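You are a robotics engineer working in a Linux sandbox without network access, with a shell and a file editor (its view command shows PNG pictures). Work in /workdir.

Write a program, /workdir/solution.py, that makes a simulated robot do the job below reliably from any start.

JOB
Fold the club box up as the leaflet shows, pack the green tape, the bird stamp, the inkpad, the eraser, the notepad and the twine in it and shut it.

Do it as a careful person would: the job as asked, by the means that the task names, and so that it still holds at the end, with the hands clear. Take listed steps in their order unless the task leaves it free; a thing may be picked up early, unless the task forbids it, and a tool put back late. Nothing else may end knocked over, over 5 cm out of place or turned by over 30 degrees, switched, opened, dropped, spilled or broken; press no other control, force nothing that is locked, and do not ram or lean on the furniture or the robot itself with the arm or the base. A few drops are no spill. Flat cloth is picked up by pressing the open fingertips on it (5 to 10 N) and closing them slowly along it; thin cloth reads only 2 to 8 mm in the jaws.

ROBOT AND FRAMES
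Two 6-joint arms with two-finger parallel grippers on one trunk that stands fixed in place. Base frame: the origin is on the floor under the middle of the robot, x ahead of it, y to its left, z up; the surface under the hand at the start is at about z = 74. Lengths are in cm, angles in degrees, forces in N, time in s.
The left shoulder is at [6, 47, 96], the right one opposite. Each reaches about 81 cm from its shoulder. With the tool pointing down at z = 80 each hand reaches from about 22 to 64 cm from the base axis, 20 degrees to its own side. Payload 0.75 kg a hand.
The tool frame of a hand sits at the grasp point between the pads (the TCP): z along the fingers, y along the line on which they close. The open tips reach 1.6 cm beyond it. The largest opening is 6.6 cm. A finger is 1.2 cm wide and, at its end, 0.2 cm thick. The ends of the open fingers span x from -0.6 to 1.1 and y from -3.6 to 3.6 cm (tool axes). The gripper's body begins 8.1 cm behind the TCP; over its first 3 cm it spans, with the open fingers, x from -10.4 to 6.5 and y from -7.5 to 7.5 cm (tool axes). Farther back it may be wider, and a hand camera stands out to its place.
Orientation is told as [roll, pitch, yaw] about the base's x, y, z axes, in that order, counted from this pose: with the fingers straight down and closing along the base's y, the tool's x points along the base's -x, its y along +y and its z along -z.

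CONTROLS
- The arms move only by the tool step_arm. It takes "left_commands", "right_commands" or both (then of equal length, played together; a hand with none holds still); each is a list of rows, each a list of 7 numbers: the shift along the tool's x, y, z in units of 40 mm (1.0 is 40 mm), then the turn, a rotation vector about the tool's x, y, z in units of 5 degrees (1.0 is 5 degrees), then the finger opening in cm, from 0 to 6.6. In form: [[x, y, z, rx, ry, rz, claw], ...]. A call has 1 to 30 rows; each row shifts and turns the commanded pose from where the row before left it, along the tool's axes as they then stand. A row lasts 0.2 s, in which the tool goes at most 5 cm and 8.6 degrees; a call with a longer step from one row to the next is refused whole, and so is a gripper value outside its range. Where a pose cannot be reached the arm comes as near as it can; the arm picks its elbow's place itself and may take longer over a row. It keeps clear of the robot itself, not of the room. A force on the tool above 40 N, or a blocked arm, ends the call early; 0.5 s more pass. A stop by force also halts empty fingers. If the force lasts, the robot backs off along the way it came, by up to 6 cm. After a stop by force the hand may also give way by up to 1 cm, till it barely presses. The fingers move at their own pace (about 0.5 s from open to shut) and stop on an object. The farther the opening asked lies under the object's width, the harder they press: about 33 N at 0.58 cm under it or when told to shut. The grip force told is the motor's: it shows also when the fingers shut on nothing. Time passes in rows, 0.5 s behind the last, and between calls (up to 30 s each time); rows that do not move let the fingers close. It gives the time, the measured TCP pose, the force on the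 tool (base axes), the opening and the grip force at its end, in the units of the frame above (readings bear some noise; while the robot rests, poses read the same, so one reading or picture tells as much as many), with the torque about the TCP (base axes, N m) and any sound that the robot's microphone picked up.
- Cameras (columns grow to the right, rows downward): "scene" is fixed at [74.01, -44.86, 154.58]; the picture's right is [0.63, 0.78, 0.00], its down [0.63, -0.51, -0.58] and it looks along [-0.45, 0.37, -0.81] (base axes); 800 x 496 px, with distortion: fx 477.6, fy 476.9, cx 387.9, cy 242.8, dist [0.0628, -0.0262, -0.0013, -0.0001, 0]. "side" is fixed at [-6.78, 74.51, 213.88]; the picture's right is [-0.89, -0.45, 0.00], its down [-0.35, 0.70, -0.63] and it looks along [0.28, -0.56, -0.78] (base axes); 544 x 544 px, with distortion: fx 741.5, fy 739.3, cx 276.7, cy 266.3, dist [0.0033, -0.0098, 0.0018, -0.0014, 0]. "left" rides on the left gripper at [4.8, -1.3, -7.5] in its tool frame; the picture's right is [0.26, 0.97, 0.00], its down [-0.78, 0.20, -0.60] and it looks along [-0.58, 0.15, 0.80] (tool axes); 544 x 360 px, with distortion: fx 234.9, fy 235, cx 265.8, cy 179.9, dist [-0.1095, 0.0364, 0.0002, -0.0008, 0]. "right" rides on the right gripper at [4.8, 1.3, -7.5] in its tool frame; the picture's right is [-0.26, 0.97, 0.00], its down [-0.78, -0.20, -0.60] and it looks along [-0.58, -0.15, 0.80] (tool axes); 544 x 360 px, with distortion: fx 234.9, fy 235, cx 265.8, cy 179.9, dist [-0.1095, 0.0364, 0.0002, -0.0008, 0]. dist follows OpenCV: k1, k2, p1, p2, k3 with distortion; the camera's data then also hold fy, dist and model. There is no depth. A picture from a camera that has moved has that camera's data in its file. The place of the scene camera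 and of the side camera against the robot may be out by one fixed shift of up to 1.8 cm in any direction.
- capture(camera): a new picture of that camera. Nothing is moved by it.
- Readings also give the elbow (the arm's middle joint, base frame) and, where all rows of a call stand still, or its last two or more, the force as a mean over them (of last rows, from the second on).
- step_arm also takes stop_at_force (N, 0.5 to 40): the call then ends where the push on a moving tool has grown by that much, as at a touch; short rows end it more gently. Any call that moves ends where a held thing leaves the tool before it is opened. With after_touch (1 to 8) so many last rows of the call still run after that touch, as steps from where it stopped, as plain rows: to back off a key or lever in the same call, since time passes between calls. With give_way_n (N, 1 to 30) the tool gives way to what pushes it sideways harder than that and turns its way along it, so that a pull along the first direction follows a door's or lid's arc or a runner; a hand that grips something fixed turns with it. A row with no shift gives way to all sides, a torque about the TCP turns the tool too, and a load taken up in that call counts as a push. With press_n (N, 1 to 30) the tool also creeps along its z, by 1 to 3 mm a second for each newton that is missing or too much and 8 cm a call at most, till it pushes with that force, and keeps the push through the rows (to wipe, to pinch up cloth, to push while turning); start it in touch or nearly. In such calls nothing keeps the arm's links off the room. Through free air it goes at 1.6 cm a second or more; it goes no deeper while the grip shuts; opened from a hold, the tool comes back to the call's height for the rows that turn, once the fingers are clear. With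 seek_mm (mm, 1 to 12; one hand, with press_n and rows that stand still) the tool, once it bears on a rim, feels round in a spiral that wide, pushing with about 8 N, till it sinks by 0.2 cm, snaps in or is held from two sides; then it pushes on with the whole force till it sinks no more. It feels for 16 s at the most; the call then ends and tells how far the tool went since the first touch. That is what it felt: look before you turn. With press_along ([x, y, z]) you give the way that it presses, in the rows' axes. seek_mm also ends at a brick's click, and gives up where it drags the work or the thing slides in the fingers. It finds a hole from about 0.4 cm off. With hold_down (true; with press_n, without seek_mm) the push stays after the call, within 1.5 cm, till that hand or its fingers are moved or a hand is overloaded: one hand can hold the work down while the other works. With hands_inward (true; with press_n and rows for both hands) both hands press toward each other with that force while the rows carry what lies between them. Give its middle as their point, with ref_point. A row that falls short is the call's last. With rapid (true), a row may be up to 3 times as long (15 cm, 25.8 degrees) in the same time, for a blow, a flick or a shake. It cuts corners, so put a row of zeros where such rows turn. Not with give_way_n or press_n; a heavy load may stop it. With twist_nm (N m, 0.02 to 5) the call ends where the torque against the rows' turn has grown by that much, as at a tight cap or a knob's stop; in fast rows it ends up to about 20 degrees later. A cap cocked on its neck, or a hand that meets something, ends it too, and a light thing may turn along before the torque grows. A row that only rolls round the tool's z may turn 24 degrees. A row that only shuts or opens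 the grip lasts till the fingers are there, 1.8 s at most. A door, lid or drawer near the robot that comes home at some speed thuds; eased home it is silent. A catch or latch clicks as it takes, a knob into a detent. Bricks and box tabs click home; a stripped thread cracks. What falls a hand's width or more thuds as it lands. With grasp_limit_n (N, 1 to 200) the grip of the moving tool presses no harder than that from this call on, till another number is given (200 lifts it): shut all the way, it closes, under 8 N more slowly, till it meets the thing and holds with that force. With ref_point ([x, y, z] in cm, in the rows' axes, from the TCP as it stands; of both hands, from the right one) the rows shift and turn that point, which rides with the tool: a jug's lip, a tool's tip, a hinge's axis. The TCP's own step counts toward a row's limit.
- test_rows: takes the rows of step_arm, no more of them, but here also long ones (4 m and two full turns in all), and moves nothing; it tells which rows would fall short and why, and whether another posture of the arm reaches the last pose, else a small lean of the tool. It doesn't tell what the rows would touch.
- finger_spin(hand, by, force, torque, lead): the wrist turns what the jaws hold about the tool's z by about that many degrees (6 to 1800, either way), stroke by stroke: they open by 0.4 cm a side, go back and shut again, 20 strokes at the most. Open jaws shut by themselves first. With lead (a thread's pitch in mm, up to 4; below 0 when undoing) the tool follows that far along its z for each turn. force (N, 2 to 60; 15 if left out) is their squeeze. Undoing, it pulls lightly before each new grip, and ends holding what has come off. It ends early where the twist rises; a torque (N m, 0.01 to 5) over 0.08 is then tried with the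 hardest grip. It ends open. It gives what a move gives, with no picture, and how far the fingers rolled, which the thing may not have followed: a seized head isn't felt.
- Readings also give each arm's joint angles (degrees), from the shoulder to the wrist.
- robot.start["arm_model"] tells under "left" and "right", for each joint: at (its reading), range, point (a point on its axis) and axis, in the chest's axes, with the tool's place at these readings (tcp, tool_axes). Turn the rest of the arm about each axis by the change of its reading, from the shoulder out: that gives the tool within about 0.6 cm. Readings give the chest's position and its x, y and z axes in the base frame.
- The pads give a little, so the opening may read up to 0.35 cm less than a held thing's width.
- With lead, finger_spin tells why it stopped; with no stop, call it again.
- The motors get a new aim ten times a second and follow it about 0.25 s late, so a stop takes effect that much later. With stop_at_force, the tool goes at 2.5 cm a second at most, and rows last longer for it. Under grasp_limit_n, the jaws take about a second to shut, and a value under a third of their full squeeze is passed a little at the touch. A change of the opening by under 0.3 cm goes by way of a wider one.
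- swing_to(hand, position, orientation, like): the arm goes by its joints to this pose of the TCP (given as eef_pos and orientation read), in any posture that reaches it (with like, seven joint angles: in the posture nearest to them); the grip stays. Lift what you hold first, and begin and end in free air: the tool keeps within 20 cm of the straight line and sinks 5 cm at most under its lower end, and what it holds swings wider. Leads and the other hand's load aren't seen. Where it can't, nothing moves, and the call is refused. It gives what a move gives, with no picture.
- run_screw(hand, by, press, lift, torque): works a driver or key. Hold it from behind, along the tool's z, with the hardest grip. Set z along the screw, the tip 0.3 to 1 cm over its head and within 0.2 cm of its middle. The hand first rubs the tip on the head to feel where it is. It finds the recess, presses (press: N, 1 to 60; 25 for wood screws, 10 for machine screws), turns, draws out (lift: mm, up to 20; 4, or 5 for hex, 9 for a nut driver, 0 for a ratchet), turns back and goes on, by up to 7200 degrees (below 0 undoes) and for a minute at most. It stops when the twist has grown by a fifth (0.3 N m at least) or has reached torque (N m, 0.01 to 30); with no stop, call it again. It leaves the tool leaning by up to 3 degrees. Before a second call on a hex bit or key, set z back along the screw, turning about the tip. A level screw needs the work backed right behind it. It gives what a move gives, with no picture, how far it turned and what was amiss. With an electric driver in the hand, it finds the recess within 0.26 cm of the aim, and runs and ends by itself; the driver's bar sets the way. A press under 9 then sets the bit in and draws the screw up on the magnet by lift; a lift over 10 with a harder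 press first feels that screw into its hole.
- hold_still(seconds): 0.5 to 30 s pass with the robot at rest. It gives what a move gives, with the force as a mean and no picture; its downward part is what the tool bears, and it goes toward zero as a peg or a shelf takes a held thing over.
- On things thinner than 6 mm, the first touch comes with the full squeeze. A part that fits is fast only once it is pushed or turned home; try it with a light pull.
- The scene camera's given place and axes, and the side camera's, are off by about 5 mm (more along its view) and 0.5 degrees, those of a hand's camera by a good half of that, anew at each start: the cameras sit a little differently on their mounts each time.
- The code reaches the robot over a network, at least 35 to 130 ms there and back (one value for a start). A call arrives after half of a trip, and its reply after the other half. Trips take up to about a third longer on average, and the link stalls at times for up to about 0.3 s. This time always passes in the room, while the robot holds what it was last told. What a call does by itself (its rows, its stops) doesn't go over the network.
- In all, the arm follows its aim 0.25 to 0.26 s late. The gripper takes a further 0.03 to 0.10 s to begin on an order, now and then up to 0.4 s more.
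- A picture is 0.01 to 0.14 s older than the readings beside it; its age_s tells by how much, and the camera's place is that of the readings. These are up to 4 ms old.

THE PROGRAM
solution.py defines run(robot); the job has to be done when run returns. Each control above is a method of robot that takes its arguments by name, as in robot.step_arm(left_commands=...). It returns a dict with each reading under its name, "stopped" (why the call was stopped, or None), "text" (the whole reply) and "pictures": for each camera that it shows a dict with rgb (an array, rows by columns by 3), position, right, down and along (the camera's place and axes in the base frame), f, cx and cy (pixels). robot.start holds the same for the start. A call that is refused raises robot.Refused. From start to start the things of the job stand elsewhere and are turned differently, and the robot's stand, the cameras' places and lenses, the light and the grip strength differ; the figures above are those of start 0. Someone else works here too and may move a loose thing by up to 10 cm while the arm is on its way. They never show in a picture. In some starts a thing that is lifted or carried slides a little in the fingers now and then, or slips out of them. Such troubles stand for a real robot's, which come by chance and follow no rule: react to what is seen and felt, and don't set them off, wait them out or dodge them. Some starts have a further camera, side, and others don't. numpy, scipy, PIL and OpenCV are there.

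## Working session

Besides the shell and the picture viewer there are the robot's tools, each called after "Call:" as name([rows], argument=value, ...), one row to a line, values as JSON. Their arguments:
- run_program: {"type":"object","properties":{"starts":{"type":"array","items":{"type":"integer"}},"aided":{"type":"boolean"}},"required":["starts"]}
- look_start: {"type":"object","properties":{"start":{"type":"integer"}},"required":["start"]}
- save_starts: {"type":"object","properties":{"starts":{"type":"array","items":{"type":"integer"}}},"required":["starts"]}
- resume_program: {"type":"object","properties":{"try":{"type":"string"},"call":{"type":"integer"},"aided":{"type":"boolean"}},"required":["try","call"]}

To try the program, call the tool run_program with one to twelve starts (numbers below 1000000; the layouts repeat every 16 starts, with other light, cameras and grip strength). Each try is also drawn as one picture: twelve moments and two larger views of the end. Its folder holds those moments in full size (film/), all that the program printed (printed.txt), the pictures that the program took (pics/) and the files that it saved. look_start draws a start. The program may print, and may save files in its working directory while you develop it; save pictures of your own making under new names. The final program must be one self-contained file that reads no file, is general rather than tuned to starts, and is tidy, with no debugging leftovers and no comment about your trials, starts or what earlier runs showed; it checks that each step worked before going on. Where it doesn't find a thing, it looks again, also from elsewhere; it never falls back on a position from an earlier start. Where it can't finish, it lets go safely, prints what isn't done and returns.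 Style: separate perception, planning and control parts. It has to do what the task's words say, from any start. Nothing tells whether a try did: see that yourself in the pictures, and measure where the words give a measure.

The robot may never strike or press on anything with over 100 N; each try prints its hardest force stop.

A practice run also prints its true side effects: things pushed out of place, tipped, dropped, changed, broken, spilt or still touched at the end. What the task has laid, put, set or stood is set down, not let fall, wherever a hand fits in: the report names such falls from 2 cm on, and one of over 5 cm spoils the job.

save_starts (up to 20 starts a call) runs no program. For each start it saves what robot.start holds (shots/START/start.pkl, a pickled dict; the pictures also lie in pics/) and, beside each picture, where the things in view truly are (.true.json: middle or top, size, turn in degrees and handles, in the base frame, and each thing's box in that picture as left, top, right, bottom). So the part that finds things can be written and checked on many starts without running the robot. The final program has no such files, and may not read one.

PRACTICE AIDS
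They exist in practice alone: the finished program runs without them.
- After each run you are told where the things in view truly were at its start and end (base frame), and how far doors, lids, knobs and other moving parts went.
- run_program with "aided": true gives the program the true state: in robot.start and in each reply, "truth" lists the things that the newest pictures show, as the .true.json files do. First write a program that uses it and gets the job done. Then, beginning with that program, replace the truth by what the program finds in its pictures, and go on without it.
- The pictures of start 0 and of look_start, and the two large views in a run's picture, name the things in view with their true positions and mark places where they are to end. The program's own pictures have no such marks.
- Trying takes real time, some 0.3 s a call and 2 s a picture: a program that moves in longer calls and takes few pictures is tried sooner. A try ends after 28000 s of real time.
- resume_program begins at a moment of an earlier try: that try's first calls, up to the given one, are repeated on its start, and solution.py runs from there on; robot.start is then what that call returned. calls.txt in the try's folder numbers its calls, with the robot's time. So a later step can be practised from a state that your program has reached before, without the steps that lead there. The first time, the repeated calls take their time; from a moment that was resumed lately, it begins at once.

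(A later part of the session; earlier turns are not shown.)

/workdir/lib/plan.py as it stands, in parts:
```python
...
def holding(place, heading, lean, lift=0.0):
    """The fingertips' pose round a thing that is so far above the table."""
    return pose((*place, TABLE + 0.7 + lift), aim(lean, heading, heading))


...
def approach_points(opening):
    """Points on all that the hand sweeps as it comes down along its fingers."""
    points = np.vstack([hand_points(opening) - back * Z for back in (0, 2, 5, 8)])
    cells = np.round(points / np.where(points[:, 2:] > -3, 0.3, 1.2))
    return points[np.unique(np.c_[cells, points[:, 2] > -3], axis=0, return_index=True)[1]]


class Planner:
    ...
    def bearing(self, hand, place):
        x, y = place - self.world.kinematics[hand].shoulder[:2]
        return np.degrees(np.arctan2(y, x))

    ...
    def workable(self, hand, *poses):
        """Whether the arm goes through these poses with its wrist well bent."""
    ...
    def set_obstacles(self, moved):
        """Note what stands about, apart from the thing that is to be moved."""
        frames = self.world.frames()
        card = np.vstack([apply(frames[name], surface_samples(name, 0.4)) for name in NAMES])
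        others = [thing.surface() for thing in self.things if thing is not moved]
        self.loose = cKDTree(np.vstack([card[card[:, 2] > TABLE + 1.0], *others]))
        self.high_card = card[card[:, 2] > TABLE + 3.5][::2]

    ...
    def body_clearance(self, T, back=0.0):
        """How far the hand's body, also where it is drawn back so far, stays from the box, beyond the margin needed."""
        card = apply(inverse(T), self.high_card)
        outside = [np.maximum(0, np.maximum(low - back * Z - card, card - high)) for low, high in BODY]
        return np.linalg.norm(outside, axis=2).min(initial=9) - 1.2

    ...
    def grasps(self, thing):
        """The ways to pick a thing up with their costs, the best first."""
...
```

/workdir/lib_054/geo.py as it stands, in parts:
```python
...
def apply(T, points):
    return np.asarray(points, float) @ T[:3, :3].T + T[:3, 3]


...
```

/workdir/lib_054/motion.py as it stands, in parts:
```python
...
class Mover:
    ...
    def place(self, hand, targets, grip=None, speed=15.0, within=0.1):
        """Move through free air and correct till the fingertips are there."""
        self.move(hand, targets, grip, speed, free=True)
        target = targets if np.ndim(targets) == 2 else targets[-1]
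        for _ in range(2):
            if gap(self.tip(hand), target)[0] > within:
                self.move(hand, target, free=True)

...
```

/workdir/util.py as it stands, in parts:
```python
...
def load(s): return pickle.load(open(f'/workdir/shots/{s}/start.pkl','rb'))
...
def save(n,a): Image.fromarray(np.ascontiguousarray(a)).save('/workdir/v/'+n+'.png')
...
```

```bash
cd /workdir; cat lib/watch.py; cat lib/things.py; cat lib/motion.py
```

```text
from motion import *


class Watcher:
    """Takes the pictures, from where they are needed, and keeps what is known up to date."""
    REST = {"left": pose((32, 20, TABLE + 14), aim(25, -70, -60)), "right": pose((33, -32, TABLE + 14), aim(20, 70, 55))}
    SURVEY = [(((30, 2, 13), aim(25, -65, -60)), ((33, -26, 13), aim(15, 60, 50))),
              (((27, 22, 16), aim(0, 0, 0)), ((27, -36, 16), aim(0, 0, 0))),
              (((43, 18, 14), aim(10, -20, 0)), ((44, -32, 14), aim(10, 20, 0))),
              (((34, 2, 10), aim(25, -70, 20)), ((36, -20, 10), aim(15, 60, -20)))]
    CLOSE_VIEWS = [(((-3, 10, 10), aim(30, -70, -60)), ((0, -12, 10), aim(10, 60, 0))),
                   (((-1, 8, 4), aim(35, -70, 0)), ((-2, -14, 5), aim(0, 0, 50))),
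                   (((0, 12, 5), aim(12, -90, 0)), ((0, -11, 5), aim(0, 0, 0)))]

    def __init__(self, world, mover, start):
        self.world, self.mover, self.things = world, mover, make_things()
        self.fixed = [camera for camera in start["pictures"] if camera not in HANDS]
        self.first = [Picture(camera, data) for camera, data in start["pictures"].items()]
        for picture in self.first:
            if picture.camera in HANDS:
                world.set_mount(picture.camera, picture, start)
                world.attach(picture, mover.arms[picture.camera].q)

    def pictures(self, *cameras):
        return [self.mover.picture(camera) for camera in cameras or (*HANDS, *self.fixed)]

    def survey(self):
        """Find the box and the things from several sides. Returns the heights of what stands on the table."""
        pictures = self.first
        found = self.world.find_box(pictures) > 0.6
        for views in self.SURVEY:
            self.mover.swing({hand: pose(vec(*p) + TABLE * Z, R) for hand, (p, R) in zip(HANDS, views)}, OPEN)
            new = self.pictures(*HANDS) if found and views is not self.SURVEY[1] else self.pictures()
            found = self.world.follow_box(new) > 0.6
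            pictures = pictures + new
            MARK(self, "survey", found)
        if not found:
            raise Trouble("the box was not found")
        self.world.yaw_range = 60
        heights = height_map(self.world, pictures)
        level = ring_mean(np.float32(heights < 2.5), TABLE_GRID, 2.6, 4.5)[TABLE_GRID.index(SEARCH_GRID.xy)]
        self.ground = ramp(level, 0.3, 0.75) * ramp(-heights[TABLE_GRID.index(SEARCH_GRID.xy)], -16, -8)
        for thing in self.things:
            if not self.search(thing, pictures):
                self.look_round_for(thing)
        return heights

    def vacant(self, thing, grid):
        """The cells that no other thing lies on."""
        cells = np.ones(grid.shape, bool)
        for other in self.things:
            if other is not thing and other.place is not None:
                cells &= np.linalg.norm(grid.xy - other.place, axis=2) > 1.8
        return cells

    def search(self, thing, pictures, least=0.4):
        """Look for a thing all over the table."""
        place, score = SEARCH_GRID.best(search_thing(self.world, thing, pictures)[0] * self.ground * self.vacant(thing, SEARCH_GRID))
        MARK(self, "search", thing.name, place, score)
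        if score > least:
            thing.place, thing.yaw = place, None
        return score > least

    def look_round_for(self, thing):
        """Look for a thing from one place after another, above the open lid."""
        pictures = []
        for views in self.SURVEY:
            self.mover.swing({hand: pose((*p[:2], TABLE + 17), R) for hand, (p, R) in zip(HANDS, views)}, OPEN)
            pictures += self.pictures()
            if self.search(thing, pictures, 0.55) or (views is self.SURVEY[-1] and self.search(thing, pictures, 0.3)):
                return self.mover.swing(self.REST)
        raise Trouble(f"the {thing.name} was not found")

    def locate(self, thing, hand):
        """Measure a thing's place and turn with the camera of a hand that hovers over it."""
        picture, grid = self.mover.picture(hand), Grid(thing.place - 13, thing.place + 13, 0.1)
        camera_pose = self.world.camera_pose(picture)
        score, clear = thing.likeness(picture, camera_pose, grid)
        score = cv2.GaussianBlur(score * (0.3 + 0.7 * clear), (0, 0), 2) * self.vacant(thing, grid)
        place, score = grid.best(score * (1 - np.linalg.norm(grid.xy - thing.place, axis=2) / 40))
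        place, yaw, share = thing.fit_outline(picture, camera_pose, place)
        MARK(self, "locate", thing.name, place, yaw, score, share)
        seen = score > 0.25 and share > 0.35 and score + share > 1.0
        if seen:
            thing.place, thing.yaw = place, yaw
        return seen

    def track_things(self, pictures):
        """Notice things that are no longer where they were."""
        for thing in (thing for thing in self.things if thing.in_box is None):
            grid = Grid(thing.place - 14, thing.place + 14, 0.16)
            score, weight = search_thing(self.world, thing, pictures, grid)
            place, best = grid.best(score * self.vacant(thing, grid) * self.ground[SEARCH_GRID.index(grid.xy)])
            here = grid.index(thing.place)
            if best > 0.6 and score[here] < 0.2 and weight[here] > 0.8 and np.linalg.norm(place - thing.place) > 2:
                thing.place, thing.yaw = place, None
                MARK(self, "moved", thing.name, place, best)

    def look(self, *creases, cameras=(), shift=0.4, yaw=1.5):
        """Measure the box anew; the creases named may have any angle."""
        world = self.world
        world.loosen(shift, yaw, {name: 1.5 for name, angle in world.angles.items() if abs(angle) > 2 and name not in world.locked})
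        pictures = self.pictures(*cameras)
        share = world.follow_box(pictures, [name for name in creases if name not in world.locked])
        MARK(self, "look", share, creases)
        for thing in self.things:
            if thing.in_box is not None:
                thing.ride(world.box)
        if not cameras:
            self.track_things(pictures)
        return share > 0.6

    def calibrate(self):
        """Look at the flat blank from close by, to learn where the fingertips truly are."""
        for views in self.CLOSE_VIEWS:
            self.mover.swing({hand: self.world.box @ pose(*view) for hand, view in zip(HANDS, views)}, OPEN)
            self.look(cameras=HANDS, shift=0.0, yaw=0.0)
from functools import lru_cache
from scipy.ndimage import distance_transform_edt
from world import *

# ---------------------------------------------------------------------------------------------
# Perception: the things to pack, and what stands on the table
# ---------------------------------------------------------------------------------------------


def ring(grid, inner, outer):
    """A mask of the cells between two radii."""
    n = int(outer / grid.cell)
    radius = grid.cell * np.hypot(*np.mgrid[-n:n + 1, -n:n + 1])
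    return ((radius >= inner) & (radius <= outer)).astype(np.uint8)


def ring_mean(image, grid, inner, outer):
    mask = ring(grid, inner, outer)
    return cv2.filter2D(image, -1, mask / np.float32(mask.sum()), borderType=cv2.BORDER_REPLICATE)


def bare_wood(picture):
    return (np.abs(picture.warm + 0.05 * picture.glare) < 0.09) & (np.abs(picture.cool) < 0.13) & (picture.light > np.log(30))


def bare_card(picture):
    return (picture.pink > 0) & (picture.cool < 0.6) & (picture.warm < 0.3) & (picture.light > np.log(30))


COLOURS = {
    "green": lambda p: ramp(-p.warm - 0.7 * np.abs(p.cool), 0.05, 0.12) * (1 - p.glare),
    "blue": lambda p: ramp(p.cool, 0.5, 0.65) * ramp(-p.warm, 0.2, 0.3),
    "yellow": lambda p: np.maximum(
        ramp(-p.cool - p.warm, 0.1, 0.22) * ramp(-p.cool, -0.03, 0.05) * ramp(-np.abs(p.warm + 0.11), -0.16, -0.1),
        ramp(-p.warm, 0.09, 0.125) * ramp(-p.cool, -0.24, -0.17) * ramp(p.light, 5.1, 5.25)),
    "purple": lambda p: ramp(p.cool, 0.45, 0.62) * ramp(p.warm, -0.12, -0.02),
    "wood": lambda p: ramp(-np.abs(p.warm + 0.1 * p.glare), -0.22, -0.14) * ramp(-np.abs(p.cool), -0.3, -0.2),
}


class Thing:
    """A thing to pack. Its top has a colour between two radii, or else is wooden with a dark mark."""

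    def __init__(self, name, size, is_round, colour, radii):
        self.name, self.size, self.is_round, self.colour, self.radii = name, vec(*size), is_round, colour, radii
        self.radius = self.size[0] / 2 if is_round else np.hypot(*size[:2]) / 2
        self.place = self.yaw = self.in_box = None

    def stow(self, box):
        """Note that it lies in the box, and goes wherever the box goes."""
        self.in_box = inverse(box) @ pose((*self.place, TABLE), turn(Z, self.yaw or 0))

    def ride(self, box):
        T = box @ self.in_box
        self.place, self.yaw = T[:2, 3], None if self.yaw is None else yaw_of(T)

    def likeness(self, picture, camera_pose, grid):
        """For each cell how much it looks like this thing's middle, and how clear the view of it is."""
        def above(image, fill=0.0):
            return picture.from_above(camera_pose, image, grid, self.size[2], fill)
        colour, (inner, outer) = above(COLOURS[self.colour](picture)), self.radii
        if self.colour == "wood":
            light = above(picture.light) - 5
            mean, square = (ring_mean(image, grid, outer + 0.3, outer + 0.6) for image in (light, light ** 2))
            rim = mean - 1.5 * np.sqrt(np.maximum(square - mean ** 2, 0))
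            score = ramp(rim - ring_mean(light, grid, inner, outer), 0.0, 0.2) * ring_mean(colour, grid, outer + 0.3, outer + 0.7) ** 2
        else:
            score = ring_mean(colour, grid, inner, outer) - 2 * ring_mean(colour, grid, self.radius + 0.9, self.radius + 1.6)
            score -= ring_mean(colour, grid, 0, inner - 0.4) if inner else 0
        clear = ring_mean(above(bare_wood(picture) | bare_card(picture)), grid, self.radius + 0.6, self.radius + 1.6)
        return np.maximum(score, 0), ramp(clear, 0.3, 0.7) * (1 - 0.8 * ring_mean(above(picture.glare), grid, 0, 1.5))

    def outline(self, count=40):
        """Points round the top, and the outward normals there."""
        if self.is_round:
            normals = np.array([turn(Z, a)[:2, 0] for a in np.linspace(0, 360, count, endpoint=False)])
            return normals * self.radius, normals
        normals = np.repeat([(1, 0), (0, 1), (-1, 0), (0, -1)], count // 4, 0)
        along = np.tile(np.linspace(-0.85, 0.85, count // 4), 4)[:, None] * normals[:, ::-1]
        return (normals + along) * self.size[:2] / 2, normals

    def surface(self):
        """Points on its sides and top; while its turn is unknown, on the cylinder that holds it."""
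        rim = self.outline(32)[0] @ turn(Z, self.yaw or 0)[:2, :2].T
        if self.yaw is None:
            rim *= self.radius / np.linalg.norm(rim, axis=1)[:, None]
        layers = ((1, 0.15), (1, 0.45), (1, 0.75), (1, 1), (0.7, 1), (0.35, 1))
        return np.vstack([np.c_[self.place + size * rim, np.full(len(rim), TABLE + level * self.size[2])] for size, level in layers])

    def seen_edges(self, place, yaw, eye):
        """The top's outline and the foot of the sides that face the eye, as seen in the top's plane, with normals and weights."""
        points, normals = (v @ turn(Z, yaw)[:2, :2].T for v in self.outline())
        foot = (eye[:2] - place - points) * self.size[2] / (eye[2] - TABLE)
        shown = ramp((foot * normals).sum(1), 0.2, 0.7)
        facing = shown > 0
        return np.vstack([points, (points + foot)[facing]]), np.vstack([normals, normals[facing]]), np.r_[np.ones(len(points)), shown[facing]]

    def fit_outline(self, picture, camera_pose, near):
        """The place and turn, close to near, at which the thing's edges are best seen, and the share that is."""
        grid, reach = Grid(near - 8, near + 8, 0.05), 26
        views = [cv2.GaussianBlur(picture.from_above(camera_pose, image, grid, self.size[2]), (0, 0), 1.2)
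                 for image in (picture.light, picture.warm, picture.cool)]
        slopes = np.array([np.gradient(view, grid.cell) for view in views])

        @lru_cache(None)
        def edge(degrees):
            across, along = (np.linalg.norm(slopes[:, 0] * n[0] + slopes[:, 1] * n[1], axis=0) for n in turn(Z, degrees)[:2, :2].T)
            return np.tanh(np.maximum(across - along, 0) / 0.7)

        def window(image, offset=(0, 0)):
            i, j = np.clip(grid.index(near + offset), reach, grid.shape[0] - reach - 1)
            return image[i - reach:i + reach + 1, j - reach:j + reach + 1]
        places, likeness = (window(image) for image in (grid.xy, self.likeness(picture, camera_pose, grid)[0]))
        fits = []
        for yaw in [0] if self.is_round else np.arange(0, 180, 2.0):
            points, normals, weights = self.seen_edges(near, yaw, camera_pose[:3, 3])
            headings = np.round(np.degrees(np.arctan2(normals[:, 1], normals[:, 0]))) % 180
            share = sum(w * window(edge(h), p) for p, h, w in zip(points, headings, weights)) / weights.sum()
            score = share + 0.5 * likeness
            cell = np.unravel_index(np.argmax(score), score.shape)
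            fits.append((score[cell], places[cell], yaw, share[cell]))
        return max(fits, key=lambda fit: fit[0])[1:]


def make_things():
    return [Thing("green tape", (3.6, 3.6, 1.8), True, "green", (1.35, 1.8)),
            Thing("bird stamp", (3.6, 2.8, 2.0), False, "wood", (0.38, 0.72)),
            Thing("inkpad", (3.3, 3.3, 1.9), False, "purple", (0, 1.6)),
            Thing("eraser", (4.2, 2.2, 1.6), False, "blue", (0, 1.0)),
            Thing("notepad", (4.0, 4.0, 1.6), False, "yellow", (0, 1.9)),
            Thing("twine", (3.2, 3.2, 2.0), True, "wood", (0, 0.24))]


SEARCH_GRID = Grid((12, -62), (76, 46), 0.16)


def search_thing(world, thing, pictures, grid=SEARCH_GRID):
    """How much each cell looks like the thing's place over all pictures, and how well it is seen."""
    votes, weights = 0.0, 0.4
    for picture in pictures:
        score, clear = thing.likeness(picture, world.camera_pose(picture), grid)
        slack = 0.4 if picture.camera in HANDS else 0.7
        weight = clear * (1.0 if picture.camera in HANDS else 0.5)
        votes, weights = votes + weight * cv2.dilate(score, ring(grid, 0, slack)) ** 2, weights + weight
    return np.sqrt(cv2.GaussianBlur(votes / weights, (0, 0), 0.3 / grid.cell)), weights


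def footprint(frames, grid=TABLE_GRID):
    """The cells over which the box lies."""
    cells = np.zeros(grid.shape, np.uint8)
    for name, frame in frames.items():
        cv2.fillPoly(cells, [np.stack(grid.index(apply(frame, OUTLINES[name]))[::-1], 1).astype(np.int32)], 1)
    return cells > 0


def distance_to(cells, grid=TABLE_GRID):
    return distance_transform_edt(~cells) * grid.cell


def height_map(world, pictures):
    """How high something may stand on each cell: a view of bare table shows the way to it to be empty."""
    views = [(p, world.camera_pose(p), cv2.erode(bare_wood(p) * p.lit, np.ones((5, 5), np.uint8))) for p in pictures]
    heights = np.full(TABLE_GRID.shape, 40.0, np.float32)
    for height in (30, 24, 20, 16, 13, 10, 8, 6, 4.5, 3, 2, 1, 0):
        heights[sum(p.from_above(camera_pose, image, TABLE_GRID, height) for p, camera_pose, image in views) > 0.9] = height
    heights[distance_to(footprint(world.frames())) < 1.6] = 0
    return cv2.medianBlur(heights, 3)
import re
from plan import *

# ---------------------------------------------------------------------------------------------
# Control
# ---------------------------------------------------------------------------------------------


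class Arm:
    """One arm's command, and how far each of its soft joints trails that command."""
    FRICTION = vec(0.18, 1.15, 0.55, 0.15, 0.35, 0.3)
    SAG = vec(-0.03, -0.5, 0.05, 0.3, -0.2, -0.1)
    STIFFNESS = vec(270, 530, 480, 140, 160, 30)      # N cm per degree
    push = load = None

    def __init__(self, hand, kinematics, reading):
        self.hand, self.kinematics = hand, kinematics
        self.grip = reading[hand + "_gripper_width"]
        self.lag = np.stack([self.SAG, self.FRICTION], 1)
        self.lag_covariance = np.array([np.diag([0.3, 0.25 * f]) ** 2 for f in self.FRICTION])
        self.read(reading)
        self.aim = self.q.copy()
        self.sense = np.zeros(6)
        self.command = self.q + self.SAG * [0, 0.6, 0, 0, 0, 0]

    def read(self, reading):
        rough = np.array(reading[self.hand + "_joint angles"])[Kinematics.MOVING]
        exact = self.kinematics.solve(tool_pose(reading, self.hand), rough)
        self.q = rough if exact is None or np.abs(exact - rough).max() > 0.6 else exact
        self.width = reading[self.hand + "_gripper_width"]
        self.force = vec(*reading[self.hand + "_force"])

    def relax(self):
        """Note that the robot has made the measured pose its command, as it does after a stop."""
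        self.command, self.aim, self.sense, self.push, self.load = self.q.copy(), self.q.copy(), np.zeros(6), None, None

    def learn(self, before, settled):
        """Update the joints' sag and friction from a move through free air."""
        travel = np.abs(self.q - before)
        for i in range(6):
            self.lag_covariance[i, 0, 0] += (0.004 * travel.sum() * (0.2, 1, 1, 1.5, 1.5, 1)[i]) ** 2 + 0.01 ** 2
            if settled[i]:
                h, P = vec(1, self.sense[i]), self.lag_covariance[i]
                gain = P @ h / (h @ P @ h + 0.04 ** 2)
                self.lag[i] += gain * (self.command[i] - self.q[i] - h @ self.lag[i])
                self.lag_covariance[i] = P - np.outer(gain, h @ P)
        self.lag[:, 1] = np.clip(self.lag[:, 1], 0.4 * self.FRICTION, 1.8 * self.FRICTION)

    def commands(self, aims):
        """Joint commands that make the soft joints follow these aims, and the run since each reversal."""
        commands, sense, run = [], self.sense.copy(), np.zeros(6)
        last = self.aim + (0 if self.load is None else self.load)
        for aim in aims:
            self.load = np.zeros(6)
            if self.push is not None:
                self.load = np.degrees(self.kinematics.jacobian(aim)[1][:3]).T @ self.push / self.STIFFNESS
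            aim = aim + self.load
            step = aim - last
            new = np.where(np.abs(step) > 0.015, np.sign(step), sense)
            if not commands and np.abs((new - sense) * self.lag[:, 1]).max() > 0.2:
                commands.append(last + self.lag[:, 0] + 0.85 * new * self.lag[:, 1])
            run = np.where(new == sense, run, 0) + np.abs(step)
            sense, last = new, aim
            commands.append(aim + self.lag[:, 0] + sense * self.lag[:, 1])
        return commands, sense, run


class Mover:
    """Moves the fingertips along true poses, through step_arm."""
    ROW_SHIFT, ROW_TURN = 4.9, 8.4
    carrying, clicks = False, 0

    def __init__(self, robot, world, reading):
        self.robot, self.world = robot, world
        self.arms = {h: Arm(h, world.kinematics[h], reading) for h in HANDS}

    def tip(self, hand):
        return self.world.tip(hand, self.arms[hand].q)

    def aimed(self, hand):
        return self.world.tip(hand, self.arms[hand].aim)

    def joint_path(self, hand, poses):
        q, path = self.arms[hand].aim, []
        for target in poses:
            q = self.world.joints_for(hand, target, q)
            if q is None:
                raise Trouble(f"the {hand} hand cannot reach {np.round(target[:3, 3], 1)}")
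            path.append(q)
        return path

    def line(self, hand, targets, speed=15.0, spin=38.0):
        """Poses along straight lines through the targets, one for each row (speed in cm/s, spin in deg/s)."""
        poses, last = [], self.aimed(hand)
        for target in targets:
            distance, angle = gap(last, target)
            count = max(1, int(np.ceil(max(distance / speed, angle / spin) / 0.2 - 1e-6)))
            poses += [blend(last, target, (i + 1) / count) for i in range(count)]
            last = target
        return poses

    def follow(self, paths, grips=None, free=False, **options):
        """Play joint paths, given for one hand or both, together."""
        grips = grips or {}
        plans = {}
        for hand, path in paths.items():
            arm = self.arms[hand]
            commands, sense, run = arm.commands(path)
            plans[hand] = (commands, sense, run, arm.q.copy())
        length = max(len(plan[0]) for plan in plans.values())
        tracks = {h: [self.arms[h].command] + plan[0] + [plan[0][-1]] * (length - len(plan[0])) for h, plan in plans.items()}
        openings = {}
        for hand in paths:
            given = list(np.atleast_1d(grips.get(hand, self.arms[hand].grip)))
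            lead = len(plans[hand][0]) - len(paths[hand]) if len(given) > 1 else 0
            openings[hand] = (given[:1] * lead + given + given[-1:] * length)[:length]
        self._play(tracks, openings, options)
        for hand, (commands, sense, run, before) in plans.items():
            arm = self.arms[hand]
            arm.command, arm.aim, arm.sense, arm.grip = commands[-1], paths[hand][-1], sense, openings[hand][-1]
            if free:
                arm.learn(before, (run > 0.1) & (np.abs(arm.q - before) > 0.08))
                arm.aim = arm.q.copy()

    def _rows(self, tracks, openings):
        """The rows for step_arm, and for each the step of the tracks that it belongs to."""
        poses = {h: [self.arms[h].kinematics.forward(q)[0] for q in track] for h, track in tracks.items()}
        rows, owners = {h: [] for h in tracks}, []
        for i in range(len(next(iter(openings.values())))):
            gaps = np.array([gap(p[i], p[i + 1]) for p in poses.values()])
            parts = max(1, int(np.ceil((gaps / [self.ROW_SHIFT, self.ROW_TURN]).max())))
            owners += [i] * parts
            for hand, p in poses.items():
                for k in range(parts):
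                    step = inverse(blend(p[i], p[i + 1], k / parts)) @ blend(p[i], p[i + 1], (k + 1) / parts)
                    rows[hand].append([*map(float, step[:3, 3] / 4), *map(float, to_rotvec(step[:3, :3]) / 5),
                                       float(np.clip(openings[hand][i], SHUT, OPEN))])
        return rows, owners

    def _play(self, tracks, openings, options, retries=6):
        """Send the rows. Card that merely slips from between open jaws does not end the move."""
        rows, owners = self._rows(tracks, openings)
        for first in range(0, len(owners), 30):
            try:
                reply = self.robot.step_arm(**{h + "_commands": r[first:first + 30] for h, r in rows.items()}, **options)
                self._take(reply)
                why = reply["stopped"] or next((key for key in reply if "out of reach" in key), None)
            except self.robot.Refused as refusal:
                why = str(refusal)
            if not why:
                continue
            if "left the tool" not in why or not retries or self.carrying:
                for hand, arm in self.arms.items():
                    arm.relax()
                    arm.grip = openings[hand][owners[first]] if hand in tracks else arm.grip
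                raise Trouble(why)
            row = re.search(r"row (\d+)", why)
            step = owners[min(len(owners) - 1, first + (int(row.group(1)) - 1 if row else 0))]
            count = owners[-1] + 1 - step
            rest = {h: [arm.q] + (tracks[h][-count:] if h in tracks else [arm.command] * count) for h, arm in self.arms.items()}
            grips = {h: openings[h][-count:] if h in tracks else [arm.grip] * count for h, arm in self.arms.items()}
            return self._play(rest, grips, {}, retries - 1)

    def move(self, hand, targets, grip=None, speed=15.0, spin=38.0, free=False, **options):
        targets = [targets] if np.ndim(targets) == 2 else targets
        path = self.joint_path(hand, self.line(hand, targets, speed, spin))
        self.follow({hand: path}, None if grip is None else {hand: grip}, free, **options)

    def swing(self, targets, grip=None):
        """Move one hand or both through free air, along straight lines in joint space."""
        paths = {}
        for hand, target in targets.items():
            start = self.arms[hand].aim
            end = self.world.joints_for(hand, target, POSTURE[hand])
            if end is None:
                raise Trouble(f"the {hand} hand cannot reach {np.round(target[:3, 3], 1)}")
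            distance, angle = gap(self.aimed(hand), target)
            count = int(max(distance / 3.5, angle / 7.5, np.abs(end - start).max() / 12)) + 2
            paths[hand] = list(np.linspace(start, end, count)[1:])
        self.follow(paths, None if grip is None else dict.fromkeys(paths, grip), True)

    def place(self, hand, targets, grip=None, speed=15.0, within=0.1):
        """Move through free air and correct till the fingertips are there."""
        self.move(hand, targets, grip, speed, free=True)
        target = targets if np.ndim(targets) == 2 else targets[-1]
        for _ in range(2):
            if gap(self.tip(hand), target)[0] > within:
                self.move(hand, target, free=True)

    def insist(self, hand, target, grip=None, within=0.15, force=22.0, speed=3.0):
        """Move against card, and aim beyond the pose by what the soft joints fall short."""
        beyond = target.copy()
        for _ in range(4):
            self.move(hand, beyond, grip, speed)
            short = target[:3, 3] - self.tip(hand)[:3, 3]
            if np.linalg.norm(short) < within or np.linalg.norm(self.arms[hand].force) > force:
                break
            beyond[:3, 3] += short * min(1.0, 0.5 / np.linalg.norm(short))

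    def press(self, hand, force):
        """Push with this force from now on, through the give of the joints."""
        self.arms[hand].push = force
        self.follow({hand: [self.arms[hand].aim]})

    def wait(self, seconds):
        self._take(self.robot.hold_still(seconds=seconds))

    def _listen(self, reply):
        self.clicks += str(reply.get("heard")).count("click")

    def _take(self, reading):
        self._listen(reading)
        for arm in self.arms.values():
            arm.read(reading)

    def set_grip(self, hand, opening, **options):
        self.follow({hand: [self.arms[hand].aim] * 2}, {hand: opening}, **options)

    def picture(self, camera):
        reply = self.robot.capture(camera=camera)
        self._listen(reply)
        picture = Picture(camera, reply["pictures"][camera])
        self.world.attach(picture, self.arms[camera].q if camera in HANDS else None)
        return picture
```

```bash
cd /workdir; ls runs/058_start214 | head -80 | tr '\n' ' '; ls runs/058_start214/pics | tail -5; cat > t60.py <<'E'
import sys; sys.path[:0]=['/workdir/lib','/workdir']
from rig import *
job,calls,T=pickle.load(open('runs/058_start213/s9.ck','rb'))
P=job.planner; th=[t for t in job.watcher.things if t.name=='notepad'][0]
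print(th.place,th.yaw,th.size,[(t.name,t.place.round(1)) for t in job.watcher.things])
th.place=np.array([61.1,8.5]); th.yaw=72.
P.set_obstacles(th)
for hand in HANDS:
  b=P.bearing(hand,th.place); print(hand,b,job.world.kinematics[hand].shoulder)
  for heading in (-108,-96,-84,-72,-60,-42,-30,-18,-6,6):
    row=[]
    for lean in (12,24,34,42,48,54):
        T_=holding(th.place,heading,lean); d=np.linalg.norm(apply(T_,WRIST)-job.world.kinematics[hand].shoulder)
        pts=apply(T_,approach_points(6.4))
        row.append('%.1f/%.1f/%.1f/%d'%(d,P.room.query(pts)[0].min(),P.body_clearance(T_,8),P.workable(hand,T_)))
    print(heading,*row)
print(P.grasps(th))
E
python t60.py
```

```text
calls.txt film film.png log.txt look003.pk look008.pk look011.pk look014.pk look070.pk look081.pk look084.pk look098.pk look101.pk look104.pk look107.pk look122.pk look146.pk look157.pk look183.pk look208.pk look233.pk look260.pk look275.pk look302.pk look337.pk look369.pk look389.pk look401.pk look420.pk look449.pk look453.pk look465.pk look493.pk look497.pk look509.pk look520.pk look542.pk look553.pk look577.pk look594.pk look615.pk look640.pk look657.pk look694.pk look715.pk look738.pk look763.pk look783.pk look803.pk look820.pk look834.pk pics printed.txt s0.ck s1.ck s10.ck s11.ck s2.ck s3.ck s4.ck s5.ck s6.ck s7.ck s8.ck s9.ck solution.py 875_right.png
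876_scene.json
876_scene.png
877_side.json
877_side.png
[60.48  8.56] None [4.  4.  1.6] [('green tape', array([54.5, 14.4])), ('bird stamp', array([ 47.8, -32.2])), ('inkpad', array([ 33.3, -33. ])), ('eraser', array([32.3, 20.9])), ('notepad', array([60.5,  8.6])), ('twine', array([ 30.6, -27.3]))]
left -34.93615119196083 [ 6.   46.99 96.  ]
-108 66.2/0.2/3.2/0 65.3/0.6/5.3/0 64.9/1.3/6.5/0 64.7/1.3/7.8/0 64.7/0.6/7.8/0 64.9/0.3/7.8/0
-96 65.4/0.4/1.8/0 63.7/1.5/3.7/0 62.5/2.0/5.3/0 61.9/2.2/6.6/0 61.5/0.6/7.5/0 61.3/0.2/7.8/0
-84 64.7/1.2/1.0/0 62.1/1.9/2.2/0 60.3/2.7/3.7/0 59.2/2.8/4.8/0 58.5/2.8/5.7/0 58.0/1.2/6.5/0
-72 64.1/0.7/0.9/0 60.9/1.3/1.1/0 58.5/2.2/2.0/0 56.9/3.4/3.0/1 55.9/3.4/3.8/1 55.1/3.5/4.6/1
-60 63.7/0.0/0.6/0 59.9/0.4/0.6/0 57.0/2.2/0.7/1 55.1/4.1/1.3/1 53.8/4.1/1.9/1 52.8/4.2/2.7/0
-42 63.3/0.2/-0.6/0 59.1/0.2/-0.6/0 55.8/2.6/-0.6/1 53.6/4.8/-0.6/1 52.1/5.2/-0.4/0 50.9/5.2/-0.0/0
-30 63.3/0.2/-0.0/0 59.0/0.3/-1.2/0 55.8/2.7/-1.2/1 53.5/4.9/-1.2/1 52.0/5.8/-1.2/0 50.8/5.9/-1.2/0
-18 63.5/0.2/1.0/0 59.4/0.2/-1.2/0 56.3/2.5/-1.2/1 54.2/4.7/-1.2/1 52.8/5.6/-1.2/1 51.7/5.6/-1.2/0
-6 63.8/0.1/-0.2/0 60.2/0.3/-0.9/0 57.4/2.1/-1.2/1 55.6/4.3/-1.2/1 54.4/4.9/-1.2/1 53.5/5.0/-1.2/1
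6 64.3/0.1/0.1/0 61.2/0.2/-1.2/0 59.0/1.7/-1.2/0 57.6/3.7/-1.2/0 56.7/4.2/-1.2/1 56.0/4.3/-1.2/1
right 45.212378284180176 [  6.   -47.01  96.  ]
-108 81.7/0.2/3.2/0 85.7/0.6/5.3/0 88.8/1.3/6.5/0 91.1/1.3/7.8/0 92.7/0.6/7.8/0 94.2/0.3/7.8/0
-96 81.3/0.4/1.8/0 84.8/1.5/3.7/0 87.6/2.0/5.3/0 89.7/2.2/6.6/0 91.2/0.6/7.5/0 92.5/0.2/7.8/0
-84 80.7/1.2/1.0/0 83.7/1.9/2.2/0 86.1/2.7/3.7/0 87.9/2.8/4.8/0 89.2/2.8/5.7/0 90.4/1.2/6.5/0
-72 80.1/0.7/0.9/0 82.3/1.3/1.1/0 84.2/2.2/2.0/0 85.7/3.4/3.0/0 86.7/3.4/3.8/0 87.8/3.5/4.6/0
-60 79.3/0.0/0.6/0 80.8/0.4/0.6/0 82.1/2.2/0.7/0 83.1/4.1/1.3/0 83.9/4.1/1.9/0 84.7/4.2/2.7/0
-42 78.1/0.2/-0.6/0 78.3/0.2/-0.6/0 78.6/2.6/-0.6/0 78.9/4.8/-0.6/0 79.3/5.2/-0.4/0 79.7/5.2/-0.0/0
-30 77.3/0.2/-0.0/0 76.5/0.3/-1.2/0 76.1/2.7/-1.2/0 76.0/4.9/-1.2/0 76.0/5.8/-1.2/0 76.1/5.9/-1.2/0
-18 76.5/0.2/1.0/0 74.9/0.2/-1.2/0 73.8/2.5/-1.2/0 73.1/4.7/-1.2/0 72.8/5.6/-1.2/0 72.6/5.6/-1.2/0
-6 75.8/0.1/-0.2/0 73.3/0.3/-0.9/0 71.6/2.1/-1.2/0 70.5/4.3/-1.2/0 69.8/4.9/-1.2/0 69.3/5.0/-1.2/0
6 75.2/0.1/0.1/0 72.0/0.2/-1.2/0 69.7/1.7/-1.2/0 68.1/3.7/-1.2/0 67.1/4.2/-1.2/0 66.3/4.3/-1.2/0
[]
```

```bash
cd /workdir; ls runs/058_start221/pics | grep png | tail -48 | tr '\n' ' '; python - <<'E'
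import pickle,sys; sys.path[:0]=['/workdir/lib','/workdir']
from rig import *
rows=[]
for n in (744,761,832):
    w,pics,a,T=pickle.load(open('runs/058_start221/look%03d.pk'%n,'rb'))
    print(n,[p.camera for p in pics],{k[9:]:v['now'] for k,v in T.items() if 'now' in v})
E
```

```text
741_right.png 742_scene.png 743_side.png 744_left.png 745_right.png 746_scene.png 747_side.png 750_right.png 762_right.png 765_left.png 766_right.png 767_scene.png 768_side.png 786_left.png 787_scene.png 802_left.png 803_right.png 804_scene.png 816_left.png 817_right.png 818_scene.png 819_side.png 833_left.png 834_right.png 835_scene.png 836_side.png 858_left.png 859_scene.png 873_left.png 874_right.png 875_scene.png 885_left.png 886_right.png 887_scene.png 888_side.png 902_left.png 903_right.png 904_scene.png 905_side.png 925_left.png 926_scene.png 943_left.png 944_right.png 945_scene.png 956_left.png 957_right.png 958_scene.png 959_side.png 744 ['left', 'scene'] {'left front ear': 89.6, 'left side': 88.7, 'front wall': 89.5, 'wall top': 81.4, 'inner wall': 97.6, 'left back ear': 85.2, 'back wall': 42.7, 'right side': 89.3, 'right front ear': 89.6, 'right back ear': 85.6, 'right lid wing': 89.0, 'left lid wing': 88.4, 'lid': 31.4, 'lid flap': 82.0}
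761 ['left', 'right', 'scene'] {'left front ear': 89.9, 'left side': 89.8, 'front wall': 89.8, 'wall top': 94.4, 'inner wall': 84.6, 'left back ear': 85.2, 'back wall': 42.7, 'right side': 89.3, 'right front ear': 89.6, 'right back ear': 85.6, 'right lid wing': 89.0, 'left lid wing': 88.4, 'lid': 18.3, 'lid flap': 53.4}
832 ['left', 'right', 'scene'] {'left front ear': 90.9, 'left side': 89.7, 'front wall': 90.6, 'wall top': 93.2, 'inner wall': 85.9, 'left back ear': 86.4, 'back wall': 47.5, 'right side': 89.7, 'right front ear': 89.6, 'right back ear': 86.9, 'right lid wing': 88.9, 'left lid wing': 88.9, 'lid': 19.4, 'lid flap': 115.9}
```

```bash
cd /workdir; python - <<'E'
from PIL import Image
p='runs/058_start221/pics/'
ims=[Image.open(p+n+'.png').convert('RGB') for n in ('858_left','873_left','902_left','874_right')]
sc=[Image.open(p+n+'.png').convert('RGB').crop((200,100,520,340)).resize((544,408),Image.LANCZOS) for n in ('859_scene','875_scene')]
W=Image.new('RGB',(1088,720+408))
for i,im in enumerate(ims): W.paste(im,((i%2)*544,(i//2)*360))
for i,im in enumerate(sc): W.paste(im,(i*544,720))
W.save('v.png')
E
grep -n -E "capture" runs/058_start221/calls.txt | tail -40 | head -3; tail -3 runs/058_start221/calls.txt
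```

```text
719:719 1132.5 s capture
722:722 1136.7 s capture
723:723 1136.8 s capture
914 1480.1 s capture
915 1480.3 s capture
916 1480.4 s capture
```

View /workdir/v.png

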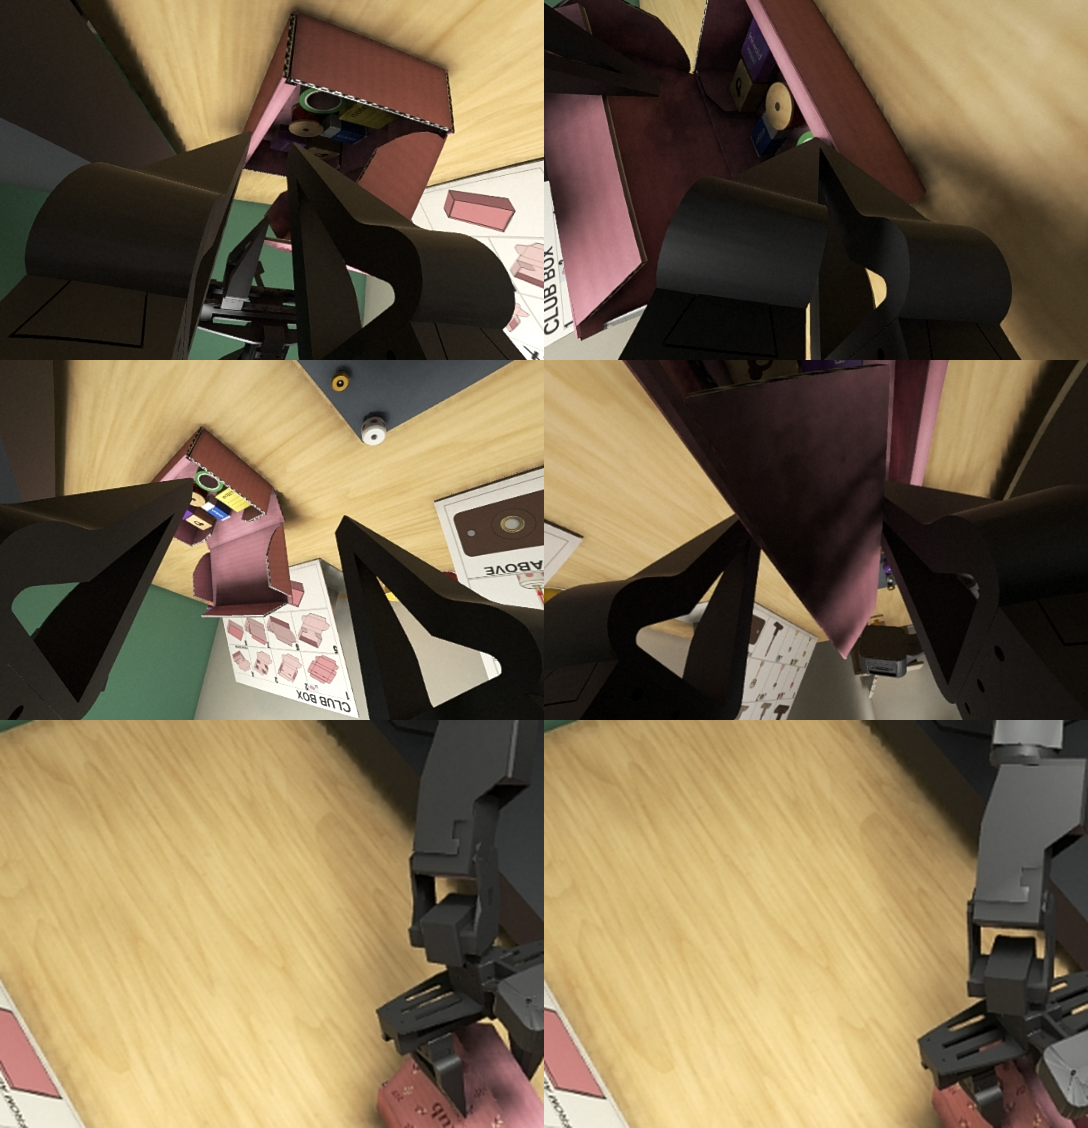

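```bash
cd /workdir; python - <<'E'
import pickle,sys,glob; sys.path[:0]=['/workdir/lib','/workdir']
from rig import *
for f in sorted(glob.glob('runs/05[478]_start*/s11.ck')):
    job,calls,T=pickle.load(open(f,'rb')); A=job.world.angles
    print(f,'%.1f %.1f sum %.1f'%(A['back'],A['lid'],A['back']+A['lid']),{k[9:]:v['now'] for k,v in T.items() if 'now' in v and k[9:] in('lid','back wall','lid flap')})
E
sed -n 1,282p lib/world.py | grep -n -A42 "def follow_box"; cat dry.py | head -60; cat t49.py
```

```text
runs/054_start100/s11.ck 87.7 94.0 sum 181.7 {'back wall': 87.4, 'lid': 95.9, 'lid flap': 83.6}
runs/054_start103/s11.ck 86.0 91.5 sum 177.5 {'back wall': 90.7, 'lid': 90.0, 'lid flap': 80.2}
runs/054_start107/s11.ck 94.0 92.0 sum 186.0 {'lid': 30.3, 'back wall': 40.0, 'lid flap': 82.2}
runs/054_start110/s11.ck 88.0 93.3 sum 181.3 {'back wall': 87.9, 'lid': 95.9, 'lid flap': 83.6}
runs/054_start111/s11.ck 94.4 85.9 sum 180.2 {'back wall': 45.5, 'lid': -48.9, 'lid flap': 72.0}
runs/054_start13/s11.ck 90.0 92.0 sum 182.0 {'back wall': 41.9, 'lid': -11.0, 'lid flap': 56.3}
runs/054_start3/s11.ck 87.3 93.9 sum 181.2 {'back wall': 87.4, 'lid': 95.7, 'lid flap': 83.9}
runs/054_start98/s11.ck 86.9 93.5 sum 180.4 {'back wall': 89.1, 'lid': 94.8, 'lid flap': 84.8}
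runs/057_start111/s11.ck 87.3 93.0 sum 180.3 {'back wall': 87.3, 'lid': 94.8, 'lid flap': 84.8}
runs/058_start209/s11.ck 86.4 94.3 sum 180.7 {'back wall': 87.4, 'lid': 96.3, 'lid flap': 82.2}
runs/058_start214/s11.ck 86.5 93.9 sum 180.4 {'back wall': 87.3, 'lid': 94.8, 'lid flap': 84.8}
runs/058_start215/s11.ck 87.4 92.7 sum 180.1 {'back wall': 89.6, 'lid': 94.2, 'lid flap': 85.4}
runs/058_start216/s11.ck 87.4 85.7 sum 173.1 {'lid': 85.8, 'lid flap': 91.4, 'back wall': 42.4}
runs/058_start217/s11.ck 88.2 92.9 sum 181.1 {'back wall': 88.8, 'lid flap': 85.1, 'lid': 94.5}
runs/058_start219/s11.ck 86.9 93.2 sum 180.1 {'lid': 92.9, 'back wall': 88.3, 'lid flap': 86.6}
runs/058_start220/s11.ck 87.7 93.5 sum 181.2 {'back wall': 88.0, 'lid': 95.7, 'lid flap': 83.8}
runs/058_start221/s11.ck 88.2 92.4 sum 180.6 {'back wall': 88.8, 'lid': 94.2, 'lid flap': 85.4}
runs/058_start223/s11.ck 86.7 86.9 sum 173.6 {'back wall': 86.5, 'lid': 86.0, 'lid flap': 91.4}
178:    def follow_box(self, pictures, creases=()):
179-        """Fit the box anew; these creases may have any angle. Returns the share of its edges that is found."""
180-        x, P = self.x.copy(), self.P.copy()
181-        fits = [self.rate(pictures, self.fit(pictures))]
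182-        if fits[0].share < 0.65:
183-            self.x, self.P = x.copy(), P.copy()
184-            fits.append(self.rate(pictures, self.find_box(pictures)))
185-        best = max(fits, key=lambda fit: fit.agreement)
186-        for lying in ("floor", "back") if "back" in creases and best.share < 0.85 else (best.lying,):
187-            self.x, self.lying = best.x, lying
188-            scanned = {name: angle for crease in creases for name, angle in self.scan(pictures, crease).items()}
189-            if lying != best.lying or any(abs(angle - self.angles[name]) > 5 for name, angle in scanned.items()):
190-                self.x, self.P = np.r_[best.x[self.BOX], x[6:]], P.copy()
191-                self.loosen(0.5, 2.0)
192-                for name, angle in scanned.items():
193-                    self.expect(name, angle, 4)
194-                fits.append(self.rate(pictures, self.fit(pictures)))
195-        _, share, self.x, self.P, self.lying = max(fits, key=lambda fit: fit.agreement)
196-        return share
197-
198-    def fit(self, pictures):
199-        """Update the state from those pictures in which the box's edges are matched. Returns their share."""
200-        prior, pictures = (self.x.copy(), self.P.copy()), list(pictures)
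201-        while pictures:
202-            share = self.update(pictures)
203-            shares = [(edges.found.sum() + 6) / ((edges.visible | edges.found).sum() + 6) for edges in self.edges]
204-            if min(shares) > 0.5:
205-                return share
206-            self.x, self.P = prior[0].copy(), prior[1].copy()
207-            del pictures[int(np.argmin(shares))]
208-        return 0.0
209-
210-    @staticmethod
211-    def _twists(function, x, indices):
212-        """Spatial velocity of a pose per unit of each of these state entries."""
213-        back, twists = inverse(function(x)), []
214-        for i in indices:
215-            moved = x.copy()
216-            moved[i] += 1e-3
217-            D = (function(moved) @ back - np.eye(4)) / 1e-3
218-            twists.append([*D[:3, 3], D[2, 1], D[0, 2], D[1, 0]])
219-        return np.array(twists)
220-
import sys; sys.path[:0]=['lib']
from util import *
from dev import *
from job import *
import geo
class DryMover(Mover):
    def follow(s,paths,grips=None,free=False,**o):
        for h,path in paths.items():
            a=s.arms[h]; g=list(np.atleast_1d((grips or {}).get(h,a.grip))); g=(g+g[-1:]*len(path))[:len(path)]
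            if 'grasp_limit_n' in o and g[-1]==0: g=[6.1]*len(path)
            for i,(q,w) in enumerate(zip(path,g)):
                a.q=a.aim=q; a.width=a.grip=w
                if w==0: a.width=3 if s.packing else .18
                if i%3==0 or i==len(path)-1: s.scan(h)
            s.rows+=len(path)+3
    def scan(s,h):
        W=s.world; T=s.tip(h); p=apply(T,hand_points(s.arms[h].width)[::2]); o=OTHER[h]; nb=len(BODY_POINTS)//2
        v={'reach':60.5-np.linalg.norm(apply(T,[-.6,0,-21.6])-W.kinematics[h].shoulder),'plat':np.hypot(np.maximum(p[:,0]-17,0),np.maximum(p[:,2]-83.3,0)).min(),
           'body':p[-nb:,2].min()-74,'hands':cKDTree(apply(s.tip(o),hand_points(s.arms[o].width)[::3])).query(p[::3])[0].min(),'room':s.J.planner.room.query(p)[0].min(),'q4':s.arms[h].q[4]}
        if not s.packing: v['things']=cKDTree(np.vstack([t.surface() for t in s.J.watcher.things])).query(p)[0].min()
        for k,x in v.items(): s.worst[k]=min(x,s.worst.get(k,99))
    def wait(s,t): s.rows+=5*t
    def press(s,h,f,**o): s.clicks+=int(s.world.angles["inner"]>90)
class DryWatcher(Watcher):
    def __init__(s,W,M,things): s.world,s.mover,s.things=W,M,things
    def look(s,*a,**k): return True
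    def locate(s,t,h): t.yaw=t.yaw if t.yaw is not None else 10.; return True
def make(n):
    W,pics,close,T=pickle.load(open('data/survey%d.pk'%n,'rb')); st=load(n); things=make_things(); W.lying='floor'; W.yaw_range=60; W.locked=()
    for t in things: t.place=vec(*T[t.name]['centre'][:2]); t.yaw=T[t.name]['yaw']
    J=Job.__new__(Job); J.world=W; M=J.mover=DryMover(None,W,st); M.worst={}; M.rows=0; M.J=J; M.packing=False
    J.watcher=DryWatcher(W,M,things); J.planner=Planner(W,things,height_map(W,pics))
    J.packer=Packer(W,M,J.watcher,J.planner); J.folder=Folder(W,M,J.watcher,J.planner); J.folder.rest_both(); M.worst={}; M.rows=0
    return J
if __name__=='__main__':
  for n in map(int,sys.argv[1:]):
    J=make(n); M=J.mover; W=J.world
    def hook(who,tag,*a):
        if tag=='plan': M.packing=True; hook.last=a
        if tag=='down': x=hook.last[1]; print('    ',a[0],x.grasp.hand,round(x.grasp.heading),x.grasp.lean,x.place.round(1),round(x.heading),x.slot)
        if tag in HANDS and a[0] in('slid','pressed','pinched'): M.packing=False
        if tag in HANDS and a[0]=='slid': print('    slid',tag,W.x[[0,1,5]],M.tip(tag)[:2,3])
    geo.HOOK[0]=hook
    for name,step in J.steps()[1:]:
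        t0=time.time()
        if 'raising' in name: pass
        try: step()
        except Trouble as e: print('   TROUBLE',e)
        if 'shut' in name: pass
        print(n,name,'%ds'%(M.rows/5),'cpu %.0f'%(time.time()-t0),' '.join('%s %.1f'%kv for kv in M.worst.items())); M.worst={}; M.rows=0
from dry import *
J=make(16); W=J.world; M=J.mover; F=J.folder
for t in J.watcher.things: t.place=vec(70,50)
W.put(J.planner.pack_pose)
for k in HINGES: W.expect(k,{'back':43,'lid':0,'flap':70,'top':81,'inner':99}.get(k,89),1)
def hook(who,tag,*a):
    if tag=='right':
        T=inverse(W.box)@M.tip(tag); w=M.arms[tag].width; print(a,apply(T,(0,w/2,0)).round(1),apply(T,(0,-w/2,0)).round(1))
geo.HOOK[0]=hook
F.close_lid(104); F.rest_both(); print(M.worst)
```

```bash
cd /workdir; python - <<'E'
import json,glob
for f in sorted(glob.glob('runs/058_start214/pics/*true*'))[:3]: print(f)
import pickle,sys; sys.path[:0]=['/workdir/lib','/workdir']
from rig import *
for n in (615,640):
    w,pics,a,T=pickle.load(open('runs/058_start214/look%03d.pk'%n,'rb')); print(n,T['club box'])
E
sed -n 612,632p runs/058_start214/calls.txt; ls runs/058_start214/pics | grep png | sed -n '/^6[3-7]/p' | tr '\n' ' '; grep -h -E "moved|trouble" runs/058_start*/log.txt | cut -c1-150
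```

```text
615 {'name': 'club box', 'centre': [35.2, -1.8, 74.1], 'size': [18.3, 11.3, 0.3], 'yaw': -93.0, 'tilt': 0, 'foot_top_z': [74.0, 74.3]}
640 {'name': 'club box', 'centre': [36.4, 3.7, 74.1], 'size': [18.3, 11.3, 0.3], 'yaw': -93.0, 'tilt': 0, 'foot_top_z': [74.0, 74.3]}
612 981.1 s capture
613 981.2 s capture
614 981.3 s capture
615 981.5 s capture
616 985.6 s step_arm
617 986.8 s step_arm
618 986.9 s capture
619 990.6 s step_arm
620 992.5 s step_arm
621 993.5 s step_arm
622 994.4 s step_arm
623 995.4 s step_arm
624 1000.4 s step_arm
625 1001.4 s step_arm
626 1003.4 s step_arm
627 1004.4 s step_arm
628 1005.8 s step_arm
629 1006.8 s step_arm
630 1006.8 s capture
631 1008.2 s step_arm
632 1011.1 s step_arm
634_left.png 635_right.png 636_scene.png 637_side.png 640_left.png 652_left.png 655_left.png 656_right.png 657_scene.png 658_side.png 661_right.png 673_right.png 676_left.png 677_right.png 678_scene.png 679_side.png 716 trouble the flap did not go in
763 trouble the flap did not go in
319 trouble the double wall did not close
624 trouble the notepad cannot be reached
632 trouble the notepad cannot be reached
638 trouble the notepad cannot be reached
661 trouble the notepad cannot be reached
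667 trouble the notepad cannot be reached
673 trouble the notepad cannot be reached
679 trouble the notepad cannot be reached
686 trouble the bird stamp was not found
701 trouble the flap did not go in
290 trouble left hand out of reach, approached as far as the arm can
381 trouble the double wall did not close
832 trouble the flap did not go in
357 trouble the double wall did not close
786 trouble the flap did not go in
804 trouble the left hand holds no card
```

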